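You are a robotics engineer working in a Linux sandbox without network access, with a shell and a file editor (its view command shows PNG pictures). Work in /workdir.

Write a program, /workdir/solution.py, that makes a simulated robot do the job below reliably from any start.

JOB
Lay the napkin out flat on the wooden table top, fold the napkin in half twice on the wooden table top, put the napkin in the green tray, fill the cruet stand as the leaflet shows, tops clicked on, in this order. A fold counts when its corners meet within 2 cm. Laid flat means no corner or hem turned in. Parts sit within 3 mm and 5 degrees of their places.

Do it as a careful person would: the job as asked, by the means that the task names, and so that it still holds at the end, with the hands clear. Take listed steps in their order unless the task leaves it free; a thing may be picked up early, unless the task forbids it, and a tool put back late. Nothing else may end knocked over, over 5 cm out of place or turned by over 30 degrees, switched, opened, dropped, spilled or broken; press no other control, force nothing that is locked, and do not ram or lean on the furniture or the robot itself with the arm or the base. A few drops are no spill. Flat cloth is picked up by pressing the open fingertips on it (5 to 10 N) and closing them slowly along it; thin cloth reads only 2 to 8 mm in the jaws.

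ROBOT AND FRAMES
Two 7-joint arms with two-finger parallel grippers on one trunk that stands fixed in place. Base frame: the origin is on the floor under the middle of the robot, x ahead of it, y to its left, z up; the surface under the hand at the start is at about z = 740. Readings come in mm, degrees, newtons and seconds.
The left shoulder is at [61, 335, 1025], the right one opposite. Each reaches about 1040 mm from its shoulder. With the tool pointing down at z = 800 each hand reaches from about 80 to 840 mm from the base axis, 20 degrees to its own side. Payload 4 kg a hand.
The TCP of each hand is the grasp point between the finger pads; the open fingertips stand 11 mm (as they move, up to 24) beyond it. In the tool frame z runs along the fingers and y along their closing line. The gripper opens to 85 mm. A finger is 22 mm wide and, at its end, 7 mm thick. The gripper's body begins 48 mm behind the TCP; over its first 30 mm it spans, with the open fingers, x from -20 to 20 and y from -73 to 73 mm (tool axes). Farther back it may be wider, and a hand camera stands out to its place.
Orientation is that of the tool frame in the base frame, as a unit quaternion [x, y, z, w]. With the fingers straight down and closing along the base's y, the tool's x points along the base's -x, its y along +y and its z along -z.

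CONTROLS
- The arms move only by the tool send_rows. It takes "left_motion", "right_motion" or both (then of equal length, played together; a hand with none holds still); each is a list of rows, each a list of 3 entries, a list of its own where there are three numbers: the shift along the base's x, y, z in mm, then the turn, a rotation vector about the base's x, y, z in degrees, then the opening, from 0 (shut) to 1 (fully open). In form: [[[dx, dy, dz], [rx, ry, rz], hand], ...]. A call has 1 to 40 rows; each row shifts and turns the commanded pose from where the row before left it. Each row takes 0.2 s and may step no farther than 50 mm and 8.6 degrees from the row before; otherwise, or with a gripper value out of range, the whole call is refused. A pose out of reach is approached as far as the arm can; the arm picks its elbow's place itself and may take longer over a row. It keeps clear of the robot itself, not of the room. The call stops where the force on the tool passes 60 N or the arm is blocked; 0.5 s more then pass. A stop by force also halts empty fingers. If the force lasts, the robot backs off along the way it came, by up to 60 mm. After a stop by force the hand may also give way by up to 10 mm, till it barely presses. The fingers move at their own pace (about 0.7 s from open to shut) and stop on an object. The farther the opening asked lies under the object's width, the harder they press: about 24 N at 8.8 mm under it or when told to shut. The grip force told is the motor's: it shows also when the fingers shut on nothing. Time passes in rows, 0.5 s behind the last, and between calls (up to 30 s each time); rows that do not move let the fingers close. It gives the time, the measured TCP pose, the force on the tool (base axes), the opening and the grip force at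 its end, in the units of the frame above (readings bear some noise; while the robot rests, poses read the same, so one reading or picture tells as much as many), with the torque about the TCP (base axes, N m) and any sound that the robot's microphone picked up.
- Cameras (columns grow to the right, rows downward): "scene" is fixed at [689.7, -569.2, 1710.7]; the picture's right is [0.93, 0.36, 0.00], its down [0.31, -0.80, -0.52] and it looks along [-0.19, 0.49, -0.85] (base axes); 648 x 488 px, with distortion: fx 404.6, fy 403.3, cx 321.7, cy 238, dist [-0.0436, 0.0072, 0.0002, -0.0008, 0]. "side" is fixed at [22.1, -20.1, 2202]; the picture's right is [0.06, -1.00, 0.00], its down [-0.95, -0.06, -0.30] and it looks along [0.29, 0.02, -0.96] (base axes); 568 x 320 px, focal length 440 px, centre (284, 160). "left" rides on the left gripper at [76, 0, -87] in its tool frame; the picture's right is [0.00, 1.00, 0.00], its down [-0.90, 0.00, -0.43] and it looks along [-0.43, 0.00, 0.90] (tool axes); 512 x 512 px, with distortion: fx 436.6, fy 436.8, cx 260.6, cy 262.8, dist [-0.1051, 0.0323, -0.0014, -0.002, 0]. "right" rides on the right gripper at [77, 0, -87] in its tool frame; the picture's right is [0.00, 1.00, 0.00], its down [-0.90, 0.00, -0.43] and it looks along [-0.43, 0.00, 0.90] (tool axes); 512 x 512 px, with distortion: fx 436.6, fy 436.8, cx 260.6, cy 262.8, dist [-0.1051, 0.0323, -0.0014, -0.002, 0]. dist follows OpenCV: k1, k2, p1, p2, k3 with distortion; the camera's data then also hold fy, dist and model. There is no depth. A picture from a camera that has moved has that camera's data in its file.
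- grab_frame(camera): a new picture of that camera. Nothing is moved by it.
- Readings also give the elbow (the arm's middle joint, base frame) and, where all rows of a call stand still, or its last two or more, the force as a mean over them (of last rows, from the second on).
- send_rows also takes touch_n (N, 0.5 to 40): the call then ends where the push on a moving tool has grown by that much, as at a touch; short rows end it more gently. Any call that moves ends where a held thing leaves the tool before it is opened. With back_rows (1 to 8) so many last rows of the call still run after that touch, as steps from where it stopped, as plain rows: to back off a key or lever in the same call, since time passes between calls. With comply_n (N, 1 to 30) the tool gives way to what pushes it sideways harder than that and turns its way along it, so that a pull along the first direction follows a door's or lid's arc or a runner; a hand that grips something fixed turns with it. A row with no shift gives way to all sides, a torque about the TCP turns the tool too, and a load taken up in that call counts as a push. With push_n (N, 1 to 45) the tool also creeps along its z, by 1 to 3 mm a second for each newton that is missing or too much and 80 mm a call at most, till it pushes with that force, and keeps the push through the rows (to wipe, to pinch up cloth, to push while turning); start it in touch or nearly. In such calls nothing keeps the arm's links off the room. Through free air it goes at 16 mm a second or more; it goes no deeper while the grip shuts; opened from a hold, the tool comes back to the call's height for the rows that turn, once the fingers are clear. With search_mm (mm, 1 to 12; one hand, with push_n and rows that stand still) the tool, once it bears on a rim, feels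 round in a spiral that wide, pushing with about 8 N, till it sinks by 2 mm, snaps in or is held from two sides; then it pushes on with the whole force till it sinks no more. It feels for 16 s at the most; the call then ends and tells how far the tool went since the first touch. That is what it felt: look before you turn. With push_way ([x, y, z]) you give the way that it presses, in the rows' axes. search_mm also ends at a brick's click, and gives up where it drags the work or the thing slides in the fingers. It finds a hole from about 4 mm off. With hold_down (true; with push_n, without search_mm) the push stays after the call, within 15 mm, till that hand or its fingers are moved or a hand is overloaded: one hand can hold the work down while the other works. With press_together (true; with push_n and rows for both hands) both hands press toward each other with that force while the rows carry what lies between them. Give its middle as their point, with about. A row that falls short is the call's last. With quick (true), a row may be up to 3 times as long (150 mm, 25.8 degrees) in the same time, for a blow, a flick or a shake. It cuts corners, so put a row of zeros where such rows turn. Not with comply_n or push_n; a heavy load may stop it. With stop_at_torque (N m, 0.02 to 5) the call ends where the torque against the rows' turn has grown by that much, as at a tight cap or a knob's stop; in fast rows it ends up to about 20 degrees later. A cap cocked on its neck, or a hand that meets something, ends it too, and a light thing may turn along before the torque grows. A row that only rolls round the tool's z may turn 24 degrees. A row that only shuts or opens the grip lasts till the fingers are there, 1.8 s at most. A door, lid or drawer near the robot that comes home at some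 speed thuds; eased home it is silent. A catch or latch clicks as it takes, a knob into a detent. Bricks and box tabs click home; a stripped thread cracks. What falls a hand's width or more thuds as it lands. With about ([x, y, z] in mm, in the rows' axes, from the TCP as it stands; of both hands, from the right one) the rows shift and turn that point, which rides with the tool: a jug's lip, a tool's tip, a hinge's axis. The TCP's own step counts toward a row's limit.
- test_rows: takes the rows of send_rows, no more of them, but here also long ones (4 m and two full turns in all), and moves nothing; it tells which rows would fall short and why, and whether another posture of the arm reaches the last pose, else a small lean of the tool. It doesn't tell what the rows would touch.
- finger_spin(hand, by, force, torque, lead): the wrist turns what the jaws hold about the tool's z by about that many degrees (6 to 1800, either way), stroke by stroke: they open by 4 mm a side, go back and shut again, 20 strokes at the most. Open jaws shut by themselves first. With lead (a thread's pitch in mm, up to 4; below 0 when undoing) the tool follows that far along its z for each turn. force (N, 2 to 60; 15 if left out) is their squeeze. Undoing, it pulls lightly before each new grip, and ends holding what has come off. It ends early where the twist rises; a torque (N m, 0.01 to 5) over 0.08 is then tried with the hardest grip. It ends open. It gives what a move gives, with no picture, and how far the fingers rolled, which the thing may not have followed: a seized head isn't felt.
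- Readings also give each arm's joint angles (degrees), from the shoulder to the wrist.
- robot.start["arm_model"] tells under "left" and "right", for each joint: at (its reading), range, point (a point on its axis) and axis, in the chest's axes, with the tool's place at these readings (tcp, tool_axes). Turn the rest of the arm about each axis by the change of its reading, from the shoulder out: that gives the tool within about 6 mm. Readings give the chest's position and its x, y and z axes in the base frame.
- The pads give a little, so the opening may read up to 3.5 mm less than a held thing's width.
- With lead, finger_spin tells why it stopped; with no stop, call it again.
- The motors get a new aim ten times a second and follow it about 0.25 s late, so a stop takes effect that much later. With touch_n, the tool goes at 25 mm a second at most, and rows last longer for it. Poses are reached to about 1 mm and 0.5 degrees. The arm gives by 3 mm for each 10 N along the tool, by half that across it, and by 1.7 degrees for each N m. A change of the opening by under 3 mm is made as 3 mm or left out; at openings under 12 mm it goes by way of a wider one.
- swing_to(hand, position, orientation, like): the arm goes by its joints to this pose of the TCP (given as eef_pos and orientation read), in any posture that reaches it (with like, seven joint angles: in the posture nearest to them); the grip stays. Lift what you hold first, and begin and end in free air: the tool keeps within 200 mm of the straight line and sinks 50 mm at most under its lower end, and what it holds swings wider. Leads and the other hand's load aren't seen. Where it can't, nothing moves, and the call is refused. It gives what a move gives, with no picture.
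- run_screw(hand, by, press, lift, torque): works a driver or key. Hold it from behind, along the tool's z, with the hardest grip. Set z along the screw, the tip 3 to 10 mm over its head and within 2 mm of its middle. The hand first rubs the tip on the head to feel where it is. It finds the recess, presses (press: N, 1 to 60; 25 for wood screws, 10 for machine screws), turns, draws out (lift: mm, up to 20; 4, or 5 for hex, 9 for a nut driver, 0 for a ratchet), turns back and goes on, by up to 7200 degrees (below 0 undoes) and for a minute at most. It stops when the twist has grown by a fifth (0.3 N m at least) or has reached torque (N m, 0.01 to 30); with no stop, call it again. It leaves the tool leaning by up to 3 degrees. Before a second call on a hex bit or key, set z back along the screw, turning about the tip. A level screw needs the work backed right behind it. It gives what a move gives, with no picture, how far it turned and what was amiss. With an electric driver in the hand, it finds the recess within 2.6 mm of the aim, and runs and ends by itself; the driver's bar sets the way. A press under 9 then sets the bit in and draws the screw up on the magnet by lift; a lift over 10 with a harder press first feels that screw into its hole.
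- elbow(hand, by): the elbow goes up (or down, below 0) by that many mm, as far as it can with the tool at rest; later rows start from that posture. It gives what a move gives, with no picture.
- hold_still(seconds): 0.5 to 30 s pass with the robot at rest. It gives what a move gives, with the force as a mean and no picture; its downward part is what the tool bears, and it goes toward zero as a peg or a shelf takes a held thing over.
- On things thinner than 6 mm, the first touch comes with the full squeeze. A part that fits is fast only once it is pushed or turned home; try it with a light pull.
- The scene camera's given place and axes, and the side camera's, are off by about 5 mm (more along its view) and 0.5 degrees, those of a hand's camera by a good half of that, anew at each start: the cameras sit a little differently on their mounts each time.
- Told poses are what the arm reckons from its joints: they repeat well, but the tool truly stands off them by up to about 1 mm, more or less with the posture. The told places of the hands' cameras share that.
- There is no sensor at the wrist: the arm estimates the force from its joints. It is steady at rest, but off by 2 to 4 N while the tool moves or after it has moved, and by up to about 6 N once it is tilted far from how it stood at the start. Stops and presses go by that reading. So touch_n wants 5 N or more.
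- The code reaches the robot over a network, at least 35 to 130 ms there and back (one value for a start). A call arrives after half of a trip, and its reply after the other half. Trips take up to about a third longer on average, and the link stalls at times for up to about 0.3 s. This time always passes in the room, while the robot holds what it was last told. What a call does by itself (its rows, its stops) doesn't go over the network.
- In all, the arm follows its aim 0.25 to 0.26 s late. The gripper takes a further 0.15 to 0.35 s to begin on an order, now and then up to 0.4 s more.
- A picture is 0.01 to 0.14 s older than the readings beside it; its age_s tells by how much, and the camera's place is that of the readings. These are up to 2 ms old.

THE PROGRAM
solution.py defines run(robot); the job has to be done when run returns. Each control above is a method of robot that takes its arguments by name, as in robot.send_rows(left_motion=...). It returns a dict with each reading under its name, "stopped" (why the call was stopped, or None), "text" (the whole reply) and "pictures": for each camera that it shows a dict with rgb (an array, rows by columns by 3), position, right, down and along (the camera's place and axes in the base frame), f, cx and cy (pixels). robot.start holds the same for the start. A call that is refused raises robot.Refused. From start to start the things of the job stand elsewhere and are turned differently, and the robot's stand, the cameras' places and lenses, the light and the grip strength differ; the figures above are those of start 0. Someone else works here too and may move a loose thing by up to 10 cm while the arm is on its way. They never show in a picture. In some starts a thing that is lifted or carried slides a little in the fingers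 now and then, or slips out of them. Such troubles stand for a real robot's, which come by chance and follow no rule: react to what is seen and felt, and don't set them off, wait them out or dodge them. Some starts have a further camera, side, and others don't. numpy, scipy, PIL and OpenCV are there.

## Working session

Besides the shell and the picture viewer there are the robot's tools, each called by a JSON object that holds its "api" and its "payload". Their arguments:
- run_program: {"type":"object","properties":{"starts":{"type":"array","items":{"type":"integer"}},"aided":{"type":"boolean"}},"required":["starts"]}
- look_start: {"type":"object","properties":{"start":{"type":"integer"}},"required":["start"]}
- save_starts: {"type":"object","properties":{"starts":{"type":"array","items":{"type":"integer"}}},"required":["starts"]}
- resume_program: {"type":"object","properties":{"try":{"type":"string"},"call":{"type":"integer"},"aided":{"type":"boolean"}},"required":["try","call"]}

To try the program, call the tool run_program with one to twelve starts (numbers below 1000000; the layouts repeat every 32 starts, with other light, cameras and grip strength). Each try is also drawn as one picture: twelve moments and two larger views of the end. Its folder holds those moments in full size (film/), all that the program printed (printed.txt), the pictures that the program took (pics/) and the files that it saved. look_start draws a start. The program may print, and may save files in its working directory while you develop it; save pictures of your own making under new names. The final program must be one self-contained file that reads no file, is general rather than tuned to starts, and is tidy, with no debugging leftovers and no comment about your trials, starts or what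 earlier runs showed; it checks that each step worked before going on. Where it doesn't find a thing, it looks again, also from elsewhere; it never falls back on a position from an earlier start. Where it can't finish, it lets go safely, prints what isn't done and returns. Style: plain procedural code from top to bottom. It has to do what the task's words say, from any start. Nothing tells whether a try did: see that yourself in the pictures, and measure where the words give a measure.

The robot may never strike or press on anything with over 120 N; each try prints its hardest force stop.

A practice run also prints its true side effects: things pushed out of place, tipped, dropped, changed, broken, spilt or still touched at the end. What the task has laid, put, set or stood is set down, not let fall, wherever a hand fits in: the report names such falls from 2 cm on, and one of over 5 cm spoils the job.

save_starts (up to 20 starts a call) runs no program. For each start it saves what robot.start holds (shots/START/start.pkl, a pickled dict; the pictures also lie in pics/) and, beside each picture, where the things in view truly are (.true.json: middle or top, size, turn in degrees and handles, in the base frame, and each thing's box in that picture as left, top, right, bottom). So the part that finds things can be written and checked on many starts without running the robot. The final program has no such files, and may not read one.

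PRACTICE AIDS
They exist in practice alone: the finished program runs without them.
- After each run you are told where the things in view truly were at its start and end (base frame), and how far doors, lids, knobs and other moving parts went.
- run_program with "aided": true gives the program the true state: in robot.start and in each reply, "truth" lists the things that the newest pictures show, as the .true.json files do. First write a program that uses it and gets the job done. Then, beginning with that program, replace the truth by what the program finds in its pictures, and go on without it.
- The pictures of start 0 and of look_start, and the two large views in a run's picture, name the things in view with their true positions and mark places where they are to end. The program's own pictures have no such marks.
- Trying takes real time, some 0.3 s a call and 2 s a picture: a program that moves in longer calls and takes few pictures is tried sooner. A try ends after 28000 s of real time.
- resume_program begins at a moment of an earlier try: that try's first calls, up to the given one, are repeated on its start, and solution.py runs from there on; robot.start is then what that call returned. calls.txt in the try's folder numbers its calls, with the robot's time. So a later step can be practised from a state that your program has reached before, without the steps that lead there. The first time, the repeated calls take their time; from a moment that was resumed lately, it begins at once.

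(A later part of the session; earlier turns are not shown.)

{"api": "run_program", "payload": {"starts": [32,39,41,46,49,53,55,56,58,63], "aided": true}}

```text
start 32: the program ran to its end; ended at 7 s after 3 calls; force stops 0; side effects: none; picture: runs/021_start32/film.png
truly, at the start (base frame, mm): napkin middle [419.0, 5.0, 757.0], its own corners [[390.0, 35.0, 741.0], [473.0, 78.0, 761.0], [559.0, 19.0, 741.0], [340.0, -84.0, 747.0]], 32% lying open; wooden table top top [635.0, -135.0, 740.0], turned -90.0 degrees; napkin tray top [421.0, 302.0, 745.0], turned -91.0 degrees; cruet stand middle [383.0, -164.0, 761.0], turned 135.0 degrees; oil cruet middle [570.0, -203.0, 802.0], turned -18.0 degrees; vinegar cruet middle [731.0, -324.0, 762.0], turned 91.0 degrees; cheese shaker middle [594.0, -105.0, 776.0], turned -71.0 degrees; chili shaker middle [527.0, -275.0, 784.0], turned -90.0 degrees; pourer middle [403.0, -418.0, 750.0], turned -135.0 degrees; pourer middle [420.0, -472.0, 753.0], turned -115.0 degrees; shaker top middle [510.0, -357.0, 756.0], turned -90.0 degrees; shaker top middle [528.0, -486.0, 748.0], turned 5.0 degrees; white serving board middle [475.0, -275.0, 744.0], turned -90.0 degrees; green tray middle [421.0, 302.0, 751.0], turned -91.0 degrees; cruet leaflet middle [796.0, -44.0, 873.0], turned -90.0 degrees
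truly, at the end (base frame, mm): napkin middle [419.0, 5.0, 757.0], its own corners [[390.0, 35.0, 741.0], [473.0, 78.0, 761.0], [559.0, 19.0, 741.0], [340.0, -84.0, 747.0]], 32% lying open; wooden table top top [635.0, -135.0, 740.0], turned -90.0 degrees; napkin tray top [421.0, 302.0, 745.0], turned -91.0 degrees; cruet stand middle [383.0, -164.0, 761.0], turned 135.0 degrees; oil cruet middle [570.0, -203.0, 802.0], turned -18.0 degrees; vinegar cruet middle [731.0, -324.0, 762.0], turned 91.0 degrees; cheese shaker middle [594.0, -105.0, 776.0], turned -71.0 degrees; chili shaker middle [527.0, -275.0, 784.0], turned -90.0 degrees; pourer middle [403.0, -418.0, 750.0], turned -135.0 degrees; pourer middle [420.0, -472.0, 753.0], turned -115.0 degrees; shaker top middle [510.0, -357.0, 756.0], turned -90.0 degrees; shaker top middle [528.0, -486.0, 748.0], turned 5.0 degrees

start 39: the program ran to its end; ended at 6 s after 3 calls; force stops 0; side effects: none; picture: runs/021_start39/film.png
truly, at the start (base frame, mm): napkin middle [595.0, -165.0, 755.0], its own corners [[556.0, -138.0, 741.0], [596.0, -72.0, 744.0], [733.0, -154.0, 741.0], [512.0, -263.0, 741.0]], 36% lying open; wooden table top top [735.0, -335.0, 740.0], turned -90.0 degrees; napkin tray top [493.0, 130.0, 745.0], turned -94.0 degrees; cruet stand middle [444.0, -418.0, 761.0], turned 35.0 degrees; oil cruet middle [724.0, -279.0, 794.0], turned -40.0 degrees; vinegar cruet middle [682.0, -619.0, 794.0], turned 0.0 degrees; cheese shaker middle [652.0, -395.0, 784.0], turned 177.0 degrees; chili shaker middle [627.0, -475.0, 784.0], turned -90.0 degrees; pourer middle [568.0, -707.0, 753.0], turned -178.0 degrees; pourer middle [492.0, -634.0, 753.0], turned -155.0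 degrees; shaker top middle [610.0, -557.0, 756.0], turned -90.0 degrees; shaker top middle [824.0, -559.0, 748.0], turned -23.0 degrees; green tray middle [493.0, 130.0, 751.0], turned -94.0 degrees; white serving board middle [575.0, -475.0, 744.0], turned -90.0 degrees
truly, at the end (base frame, mm): napkin middle [595.0, -165.0, 755.0], its own corners [[556.0, -138.0, 741.0], [596.0, -72.0, 744.0], [733.0, -154.0, 741.0], [512.0, -263.0, 741.0]], 36% lying open; wooden table top top [735.0, -335.0, 740.0], turned -90.0 degrees; napkin tray top [493.0, 130.0, 745.0], turned -94.0 degrees; cruet stand middle [444.0, -418.0, 761.0], turned 35.0 degrees; oil cruet middle [724.0, -279.0, 794.0], turned -40.0 degrees; vinegar cruet middle [682.0, -619.0, 794.0], turned 0.0 degrees; cheese shaker middle [652.0, -395.0, 784.0], turned 177.0 degrees; chili shaker middle [627.0, -475.0, 784.0], turned -90.0 degrees; pourer middle [568.0, -707.0, 753.0], turned -178.0 degrees; pourer middle [492.0, -634.0, 753.0], turned -155.0 degrees; shaker top middle [610.0, -557.0, 756.0], turned -90.0 degrees; shaker top middle [824.0, -559.0, 748.0], turned -23.0 degrees

start 41: the program ran to its end; ended at 7 s after 3 calls; force stops 0; side effects: none; picture: runs/021_start41/film.png
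truly, at the start (base frame, mm): napkin middle [421.0, -14.0, 755.0], its own corners [[384.0, 25.0, 741.0], [436.0, 79.0, 745.0], [581.0, -14.0, 741.0], [332.0, -116.0, 741.0]], 38% lying open; wooden table top top [585.0, -185.0, 740.0], turned -90.0 degrees; napkin tray top [334.0, 277.0, 745.0], turned -86.0 degrees; cruet stand middle [316.0, -224.0, 761.0], turned 123.0 degrees; oil cruet middle [470.0, -253.0, 802.0], turned 178.0 degrees; vinegar cruet middle [676.0, -335.0, 762.0], turned -85.0 degrees; cheese shaker middle [497.0, -164.0, 776.0], turned 12.0 degrees; chili shaker middle [535.0, -362.0, 784.0], turned 172.0 degrees; pourer middle [429.0, -542.0, 753.0], turned 128.0 degrees; pourer middle [303.0, -400.0, 761.0], turned 20.0 degrees; shaker top middle [460.0, -407.0, 756.0], turned -90.0 degrees; shaker top middle [600.0, -511.0, 748.0], turned 31.0 degrees; white serving board middle [425.0, -325.0, 744.0], turned -90.0 degrees; green tray middle [334.0, 277.0, 751.0], turned -86.0 degrees; cruet leaflet middle [740.0, -81.0, 873.0], turned -84.0 degrees
truly, at the end (base frame, mm): napkin middle [421.0, -14.0, 755.0], its own corners [[384.0, 25.0, 741.0], [436.0, 79.0, 745.0], [581.0, -14.0, 741.0], [332.0, -116.0, 741.0]], 38% lying open; wooden table top top [585.0, -185.0, 740.0], turned -90.0 degrees; napkin tray top [334.0, 277.0, 745.0], turned -86.0 degrees; cruet stand middle [316.0, -224.0, 761.0], turned 123.0 degrees; oil cruet middle [470.0, -253.0, 802.0], turned 178.0 degrees; vinegar cruet middle [676.0, -335.0, 762.0], turned -85.0 degrees; cheese shaker middle [497.0, -164.0, 776.0], turned 12.0 degrees; chili shaker middle [535.0, -362.0, 784.0], turned 172.0 degrees; pourer middle [429.0, -542.0, 753.0], turned 128.0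 degrees; pourer middle [303.0, -400.0, 761.0], turned 20.0 degrees; shaker top middle [460.0, -407.0, 756.0], turned -90.0 degrees; shaker top middle [600.0, -511.0, 748.0], turned 31.0 degrees

start 46: the program ran to its end; ended at 7 s after 3 calls; force stops 0; side effects: none; picture: runs/021_start46/film.png
truly, at the start (base frame, mm): napkin middle [450.0, -52.0, 754.0], its own corners [[423.0, -4.0, 740.0], [487.0, 33.0, 748.0], [611.0, -68.0, 741.0], [363.0, -135.0, 741.0]], 38% lying open; wooden table top top [635.0, -235.0, 740.0], turned -90.0 degrees; napkin tray top [385.0, 245.0, 745.0], turned -107.0 degrees; cruet stand middle [350.0, -339.0, 761.0], turned 119.0 degrees; oil cruet middle [536.0, -299.0, 802.0], turned -180.0 degrees; vinegar cruet middle [707.0, -406.0, 794.0], turned -107.0 degrees; cheese shaker middle [507.0, -202.0, 776.0], turned 76.0 degrees; chili shaker middle [604.0, -390.0, 784.0], turned -15.0 degrees; pourer middle [365.0, -456.0, 761.0], turned 71.0 degrees; pourer middle [405.0, -559.0, 753.0], turned -81.0 degrees; shaker top middle [510.0, -457.0, 756.0], turned -90.0 degrees; shaker top middle [593.0, -544.0, 748.0], turned 58.0 degrees; green tray middle [385.0, 245.0, 751.0], turned -107.0 degrees; white serving board middle [475.0, -375.0, 744.0], turned -90.0 degrees; cruet leaflet middle [787.0, -136.0, 873.0], turned -92.0 degrees
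truly, at the end (base frame, mm): napkin middle [450.0, -52.0, 754.0], its own corners [[423.0, -4.0, 740.0], [487.0, 33.0, 748.0], [611.0, -68.0, 741.0], [363.0, -135.0, 741.0]], 38% lying open; wooden table top top [635.0, -235.0, 740.0], turned -90.0 degrees; napkin tray top [385.0, 245.0, 745.0], turned -107.0 degrees; cruet stand middle [350.0, -339.0, 761.0], turned 119.0 degrees; oil cruet middle [536.0, -299.0, 802.0], turned -180.0 degrees; vinegar cruet middle [707.0, -406.0, 794.0], turned -107.0 degrees; cheese shaker middle [507.0, -202.0, 776.0], turned 76.0 degrees; chili shaker middle [604.0, -390.0, 784.0], turned -15.0 degrees; pourer middle [365.0, -456.0, 761.0], turned 71.0 degrees; pourer middle [405.0, -559.0, 753.0], turned -81.0 degrees; shaker top middle [510.0, -457.0, 756.0], turned -90.0 degrees; shaker top middle [593.0, -544.0, 748.0], turned 58.0 degrees

start 49: the program ran to its end; ended at 6 s after 3 calls; force stops 0; side effects: none; picture: runs/021_start49/film.png
truly, at the start (base frame, mm): napkin middle [438.0, -137.0, 754.0], its own corners [[405.0, -104.0, 741.0], [432.0, -39.0, 750.0], [559.0, -101.0, 741.0], [364.0, -230.0, 741.0]], 34% lying open; wooden table top top [585.0, -285.0, 740.0], turned -90.0 degrees; napkin tray top [348.0, 164.0, 745.0], turned -93.0 degrees; cruet stand middle [347.0, -292.0, 760.0], turned 63.0 degrees; oil cruet middle [549.0, -237.0, 762.0], turned -2.0 degrees; vinegar cruet middle [673.0, -580.0, 794.0], turned -160.0 degrees; cheese shaker middle [477.0, -345.0, 784.0], turned -90.0 degrees; chili shaker middle [525.0, -594.0, 762.0], turned 1.0 degrees; pourer middle [287.0, -427.0, 761.0], turned 86.0 degrees; pourer middle [395.0, -447.0, 761.0], turned 38.0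 degrees; shaker top middle [447.0, -461.0, 756.0], turned 10.0 degrees; shaker top middle [652.0, -462.0, 748.0], turned 172.0 degrees; white serving board middle [425.0, -425.0, 744.0], turned -90.0 degrees; cruet leaflet middle [754.0, -182.0, 873.0], turned -84.0 degrees; green tray middle [348.0, 164.0, 751.0], turned -93.0 degrees
truly, at the end (base frame, mm): napkin middle [438.0, -137.0, 754.0], its own corners [[405.0, -104.0, 741.0], [432.0, -39.0, 750.0], [559.0, -101.0, 741.0], [364.0, -230.0, 741.0]], 34% lying open; wooden table top top [585.0, -285.0, 740.0], turned -90.0 degrees; napkin tray top [348.0, 164.0, 745.0], turned -93.0 degrees; cruet stand middle [347.0, -292.0, 760.0], turned 63.0 degrees; oil cruet middle [549.0, -237.0, 762.0], turned -2.0 degrees; vinegar cruet middle [673.0, -580.0, 794.0], turned -160.0 degrees; cheese shaker middle [477.0, -345.0, 784.0], turned -90.0 degrees; chili shaker middle [525.0, -594.0, 762.0], turned 1.0 degrees; pourer middle [287.0, -427.0, 761.0], turned 86.0 degrees; pourer middle [395.0, -447.0, 761.0], turned 38.0 degrees; shaker top middle [447.0, -461.0, 756.0], turned 10.0 degrees; shaker top middle [652.0, -462.0, 748.0], turned 172.0 degrees

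start 53: the program ran to its end; ended at 8 s after 3 calls; force stops 0; side effects: none; picture: runs/021_start53/film.png
truly, at the start (base frame, mm): napkin middle [448.0, -28.0, 754.0], its own corners [[425.0, 10.0, 741.0], [473.0, 49.0, 769.0], [588.0, -18.0, 741.0], [373.0, -118.0, 741.0]], 34% lying open; wooden table top top [685.0, -185.0, 740.0], turned -90.0 degrees; napkin tray top [458.0, 308.0, 745.0], turned -88.0 degrees; cruet stand middle [450.0, -285.0, 761.0], turned -90.0 degrees; oil cruet middle [557.0, -149.0, 794.0], turned -166.0 degrees; vinegar cruet middle [580.0, -523.0, 794.0], turned -85.0 degrees; cheese shaker middle [644.0, -231.0, 784.0], turned 170.0 degrees; chili shaker middle [562.0, -319.0, 784.0], turned 56.0 degrees; pourer middle [503.0, -527.0, 753.0], turned 74.0 degrees; pourer middle [440.0, -530.0, 753.0], turned 68.0 degrees; shaker top middle [549.0, -422.0, 756.0], turned 5.0 degrees; shaker top middle [764.0, -344.0, 748.0], turned -21.0 degrees; white serving board middle [525.0, -325.0, 744.0], turned -90.0 degrees; green tray middle [458.0, 308.0, 751.0], turned -88.0 degrees
truly, at the end (base frame, mm): napkin middle [448.0, -28.0, 754.0], its own corners [[425.0, 10.0, 741.0], [473.0, 49.0, 769.0], [588.0, -18.0, 741.0], [373.0, -118.0, 741.0]], 34% lying open; wooden table top top [685.0, -185.0, 740.0], turned -90.0 degrees; napkin tray top [458.0, 308.0, 745.0], turned -88.0 degrees; cruet stand middle [450.0, -285.0, 761.0], turned -90.0 degrees; oil cruet middle [557.0, -149.0, 794.0], turned -166.0 degrees; vinegar cruet middle [580.0, -523.0, 794.0], turned -85.0 degrees; cheese shaker middle [644.0, -231.0, 784.0], turned 170.0 degrees; chili shaker middle [562.0, -319.0, 784.0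], turned 56.0 degrees; pourer middle [503.0, -527.0, 753.0], turned 74.0 degrees; pourer middle [440.0, -530.0, 753.0], turned 68.0 degrees; shaker top middle [549.0, -422.0, 756.0], turned 5.0 degrees; shaker top middle [764.0, -344.0, 748.0], turned -21.0 degrees

start 55: the program ran to its end; ended at 8 s after 3 calls; force stops 0; side effects: none; picture: runs/021_start55/film.png
truly, at the start (base frame, mm): napkin middle [595.0, -207.0, 760.0], its own corners [[559.0, -180.0, 741.0], [609.0, -121.0, 744.0], [732.0, -206.0, 741.0], [509.0, -313.0, 776.0]], 35% lying open; wooden table top top [735.0, -285.0, 740.0], turned -90.0 degrees; napkin tray top [470.0, 215.0, 745.0], turned -84.0 degrees; cruet stand middle [512.0, -316.0, 761.0], turned -91.0 degrees; oil cruet middle [728.0, -238.0, 794.0], turned 130.0 degrees; vinegar cruet middle [847.0, -483.0, 794.0], turned -118.0 degrees; cheese shaker middle [694.0, -348.0, 784.0], turned -133.0 degrees; chili shaker middle [692.0, -611.0, 776.0], turned 51.0 degrees; pourer middle [552.0, -528.0, 761.0], turned 94.0 degrees; pourer middle [573.0, -433.0, 761.0], turned 142.0 degrees; shaker top middle [610.0, -507.0, 756.0], turned -90.0 degrees; shaker top middle [714.0, -455.0, 756.0], turned 143.0 degrees; green tray middle [470.0, 215.0, 751.0], turned -84.0 degrees; white serving board middle [575.0, -425.0, 744.0], turned -90.0 degrees
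truly, at the end (base frame, mm): napkin middle [595.0, -207.0, 760.0], its own corners [[559.0, -180.0, 741.0], [609.0, -121.0, 744.0], [732.0, -206.0, 741.0], [509.0, -313.0, 776.0]], 35% lying open; wooden table top top [735.0, -285.0, 740.0], turned -90.0 degrees; napkin tray top [470.0, 215.0, 745.0], turned -84.0 degrees; cruet stand middle [512.0, -316.0, 761.0], turned -91.0 degrees; oil cruet middle [728.0, -238.0, 794.0], turned 130.0 degrees; vinegar cruet middle [847.0, -483.0, 794.0], turned -118.0 degrees; cheese shaker middle [694.0, -348.0, 784.0], turned -133.0 degrees; chili shaker middle [692.0, -611.0, 776.0], turned 51.0 degrees; pourer middle [552.0, -528.0, 761.0], turned 94.0 degrees; pourer middle [573.0, -433.0, 761.0], turned 142.0 degrees; shaker top middle [610.0, -507.0, 756.0], turned -90.0 degrees; shaker top middle [714.0, -455.0, 756.0], turned 143.0 degrees

start 56: the program ran to its end; ended at 7 s after 3 calls; force stops 0; side effects: none; picture: runs/021_start56/film.png
truly, at the start (base frame, mm): napkin middle [596.0, -117.0, 756.0], its own corners [[558.0, -92.0, 741.0], [599.0, -32.0, 746.0], [746.0, -91.0, 741.0], [537.0, -216.0, 744.0]], 35% lying open; wooden table top top [735.0, -285.0, 740.0], turned -90.0 degrees; napkin tray top [472.0, 190.0, 745.0], turned -90.0 degrees; cruet stand middle [506.0, -365.0, 761.0], turned 7.0 degrees; oil cruet middle [610.0, -250.0, 794.0], turned -97.0 degrees; vinegar cruet middle [837.0, -447.0, 762.0], turned -84.0 degrees; cheese shaker middle [695.0, -326.0, 784.0], turned 150.0 degrees; chili shaker middle [631.0, -453.0, 784.0], turned -105.0 degrees; pourer middle [478.0, -596.0, 753.0], turned 24.0 degrees; pourer middle [413.0, -525.0, 761.0], turned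 -95.0 degrees; shaker top middle [610.0, -594.0, 748.0], turned -25.0 degrees; shaker top middle [718.0, -530.0, 756.0], turned -31.0 degrees; green tray middle [472.0, 190.0, 751.0], turned -90.0 degrees; white serving board middle [575.0, -425.0, 744.0], turned -90.0 degrees
truly, at the end (base frame, mm): napkin middle [596.0, -117.0, 756.0], its own corners [[558.0, -92.0, 741.0], [599.0, -32.0, 746.0], [746.0, -91.0, 741.0], [537.0, -216.0, 744.0]], 35% lying open; wooden table top top [735.0, -285.0, 740.0], turned -90.0 degrees; napkin tray top [472.0, 190.0, 745.0], turned -90.0 degrees; cruet stand middle [506.0, -365.0, 761.0], turned 7.0 degrees; oil cruet middle [610.0, -250.0, 794.0], turned -97.0 degrees; vinegar cruet middle [837.0, -447.0, 762.0], turned -84.0 degrees; cheese shaker middle [695.0, -326.0, 784.0], turned 150.0 degrees; chili shaker middle [631.0, -453.0, 784.0], turned -105.0 degrees; pourer middle [478.0, -596.0, 753.0], turned 24.0 degrees; pourer middle [413.0, -525.0, 761.0], turned -95.0 degrees; shaker top middle [610.0, -594.0, 748.0], turned -25.0 degrees; shaker top middle [718.0, -530.0, 756.0], turned -31.0 degrees

start 58: the program ran to its end; ended at 7 s after 3 calls; force stops 0; side effects: none; picture: runs/021_start58/film.png
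truly, at the start (base frame, mm): napkin middle [361.0, -59.0, 757.0], its own corners [[343.0, -26.0, 740.0], [390.0, 7.0, 753.0], [485.0, -87.0, 741.0], [289.0, -145.0, 741.0]], 28% lying open; wooden table top top [585.0, -235.0, 740.0], turned -90.0 degrees; napkin tray top [314.0, 250.0, 745.0], turned -84.0 degrees; cruet stand middle [306.0, -338.0, 761.0], turned 161.0 degrees; oil cruet middle [561.0, -181.0, 762.0], turned 4.0 degrees; vinegar cruet middle [555.0, -386.0, 802.0], turned -60.0 degrees; cheese shaker middle [489.0, -260.0, 784.0], turned 105.0 degrees; chili shaker middle [530.0, -557.0, 762.0], turned 2.0 degrees; pourer middle [340.0, -585.0, 753.0], turned -108.0 degrees; pourer middle [387.0, -483.0, 761.0], turned 26.0 degrees; shaker top middle [449.0, -502.0, 753.0], turned 65.0 degrees; shaker top middle [697.0, -467.0, 748.0], turned -160.0 degrees; white serving board middle [417.0, -375.0, 744.0], turned -88.0 degrees; green tray middle [314.0, 250.0, 751.0], turned -84.0 degrees; cruet leaflet middle [748.0, -174.0, 873.0], turned -99.0 degrees
truly, at the end (base frame, mm): napkin middle [361.0, -59.0, 757.0], its own corners [[343.0, -26.0, 740.0], [390.0, 7.0, 753.0], [485.0, -87.0, 741.0], [289.0, -145.0, 741.0]], 28% lying open; wooden table top top [585.0, -235.0, 740.0], turned -90.0 degrees; napkin tray top [314.0, 250.0, 745.0], turned -84.0 degrees; cruet stand middle [306.0, -338.0, 761.0], turned 161.0 degrees; oil cruet middle [561.0, -181.0, 762.0], turned 4.0 degrees; vinegar cruet middle [555.0, -386.0, 802.0], turned -60.0 degrees; cheese shaker middle [489.0, -260.0, 784.0], turned 105.0 degrees; chili shaker middle [530.0, -557.0, 762.0], turned 2.0 degrees; pourer middle [340.0, -585.0, 753.0], turned -108.0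 degrees; pourer middle [387.0, -483.0, 761.0], turned 26.0 degrees; shaker top middle [449.0, -502.0, 753.0], turned 65.0 degrees; shaker top middle [697.0, -467.0, 748.0], turned -160.0 degrees

start 63: the program ran to its end; ended at 6 s after 3 calls; force stops 0; side effects: none; picture: runs/021_start63/film.png
truly, at the start (base frame, mm): napkin middle [604.0, -171.0, 754.0], its own corners [[565.0, -126.0, 741.0], [620.0, -77.0, 741.0], [761.0, -181.0, 741.0], [512.0, -261.0, 741.0]], 37% lying open; wooden table top top [735.0, -335.0, 740.0], turned -90.0 degrees; napkin tray top [476.0, 109.0, 745.0], turned -78.0 degrees; cruet stand middle [445.0, -416.0, 761.0], turned 165.0 degrees; oil cruet middle [710.0, -395.0, 802.0], turned -90.0 degrees; vinegar cruet middle [787.0, -667.0, 794.0], turned 81.0 degrees; cheese shaker middle [615.0, -319.0, 776.0], turned 47.0 degrees; chili shaker middle [611.0, -476.0, 784.0], turned 82.0 degrees; pourer middle [415.0, -580.0, 761.0], turned 145.0 degrees; pourer middle [575.0, -545.0, 761.0], turned 50.0 degrees; shaker top middle [609.0, -642.0, 748.0], turned 27.0 degrees; shaker top middle [729.0, -547.0, 756.0], turned -117.0 degrees; white serving board middle [575.0, -475.0, 744.0], turned -90.0 degrees; green tray middle [476.0, 109.0, 751.0], turned -78.0 degrees
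truly, at the end (base frame, mm): napkin middle [604.0, -171.0, 754.0], its own corners [[565.0, -126.0, 741.0], [620.0, -77.0, 741.0], [761.0, -181.0, 741.0], [512.0, -261.0, 741.0]], 37% lying open; wooden table top top [735.0, -335.0, 740.0], turned -90.0 degrees; napkin tray top [476.0, 109.0, 745.0], turned -78.0 degrees; cruet stand middle [445.0, -416.0, 761.0], turned 165.0 degrees; oil cruet middle [710.0, -395.0, 802.0], turned -90.0 degrees; vinegar cruet middle [787.0, -667.0, 794.0], turned 81.0 degrees; cheese shaker middle [615.0, -319.0, 776.0], turned 47.0 degrees; chili shaker middle [611.0, -476.0, 784.0], turned 82.0 degrees; pourer middle [415.0, -580.0, 761.0], turned 145.0 degrees; pourer middle [575.0, -545.0, 761.0], turned 50.0 degrees; shaker top middle [609.0, -642.0, 748.0], turned 27.0 degrees; shaker top middle [729.0, -547.0, 756.0], turned -117.0 degrees
```

```bash
cd /workdir; cat runs/021_start32/log.txt | tail -40; cat runs/021_start32/printed.txt | tail -30; cat runs/021_start32/calls.txt
```

```text
first_look  c0 t0
CRASH tion.py", line 1253, in guarded
    try: f(*a); log('DONE',f.__name__,f"t{state['reply']['clock']:.0f} real {time.time()-X['t0']:.0f}"); return True
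         ~^^^^
  File "solution.py", line 1267, in parts
    first_look()
    ~~~~~~~~~~^^
  File "solution.py", line 1232, in g
    try: r=f(*a,**k)
           ~^^^^^^^^
  File "solution.py", line 839, in first_look
    pictures += [look(hand) for hand in HANDS]
                 ~~~~^^^^^^
  File "solution.py", line 296, in look
    state["reply"] = state["robot"].grab_frame(camera=hand)
                     ~~~~~~~~~~~~~~~~~~~~~~~~~^^^^^^^^^^^^^
  File "solution.py", line 1211, in call
    if h in HANDS: d.update(hand=h,tcp=list(map(float,r[h+'_eef_pos'])),axes=Rotation.from_quat(r[h+'_orientation']).as_matrix().tolist(),opening=r[h+'_opening'])
                                                      ~^^^^^^^^^^^^^^
KeyError: 'left_eef_pos'

CRASH f(*a); log('DONE',f.__name__,f"t{state['reply']['clock']:.0f} real {time.time()-X['t0']:.0f}"); return True
         ~^^^^
  File "solution.py", line 751, in rest
    travel(hand, REST[hand], tool_axes(0.0))
    ~~~~~~^^^^^^^^^^^^^^^^^^^^^^^^^^^^^^^^^^
  File "solution.py", line 489, in travel
    return follow(route([{hand: pose} for pose in way_to(hand, point, axes, ignore, load)], speed))
                                                  ~~~~~~^^^^^^^^^^^^^^^^^^^^^^^^^^^^^^^^^
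  File "solution.py", line 479, in way_to
    room = hand_room([first] + crossing, state["grip"][hand], ignore, load)
  File "solution.py", line 457, in hand_room
    return float((room_at(points, ignore) - balls[:, 3]).min())
                  ~~~~~~~^^^^^^^^^^^^^^^^
  File "solution.py", line 425, in room_at
    leaflet = local(state["leaflet"], points)
                    ~~~~~^^^^^^^^^^^
KeyError: 'leaflet'

1 5.6 s send_rows
2 7.1 s send_rows
3 7.2 s grab_frame
```

```bash
cd /workdir; wc -l dev/*.py
```

```text
   50 dev/base0.py
   13 dev/cam.py
    9 dev/data.py
   27 dev/layout.py
    9 dev/lg.py
   68 dev/mock.py
   18 dev/mont.py
   12 dev/moves.py
  240 dev/p0_core.py
  130 dev/p1_look.py
  139 dev/p2_room.py
  228 dev/p3_find.py
  153 dev/p4_survey.py
  304 dev/p5_parts.py
   12 dev/t1.py
   12 dev/t2.py
   24 dev/t3.py
   12 dev/t4.py
    8 dev/truth.py
   27 dev/v.py
   22 dev/x1.py
   62 dev/x2.py
   96 dev/x3.py
   17 dev/x4.py
   36 dev/xcloth.py
   61 dev/xlib.py
 1789 total
```

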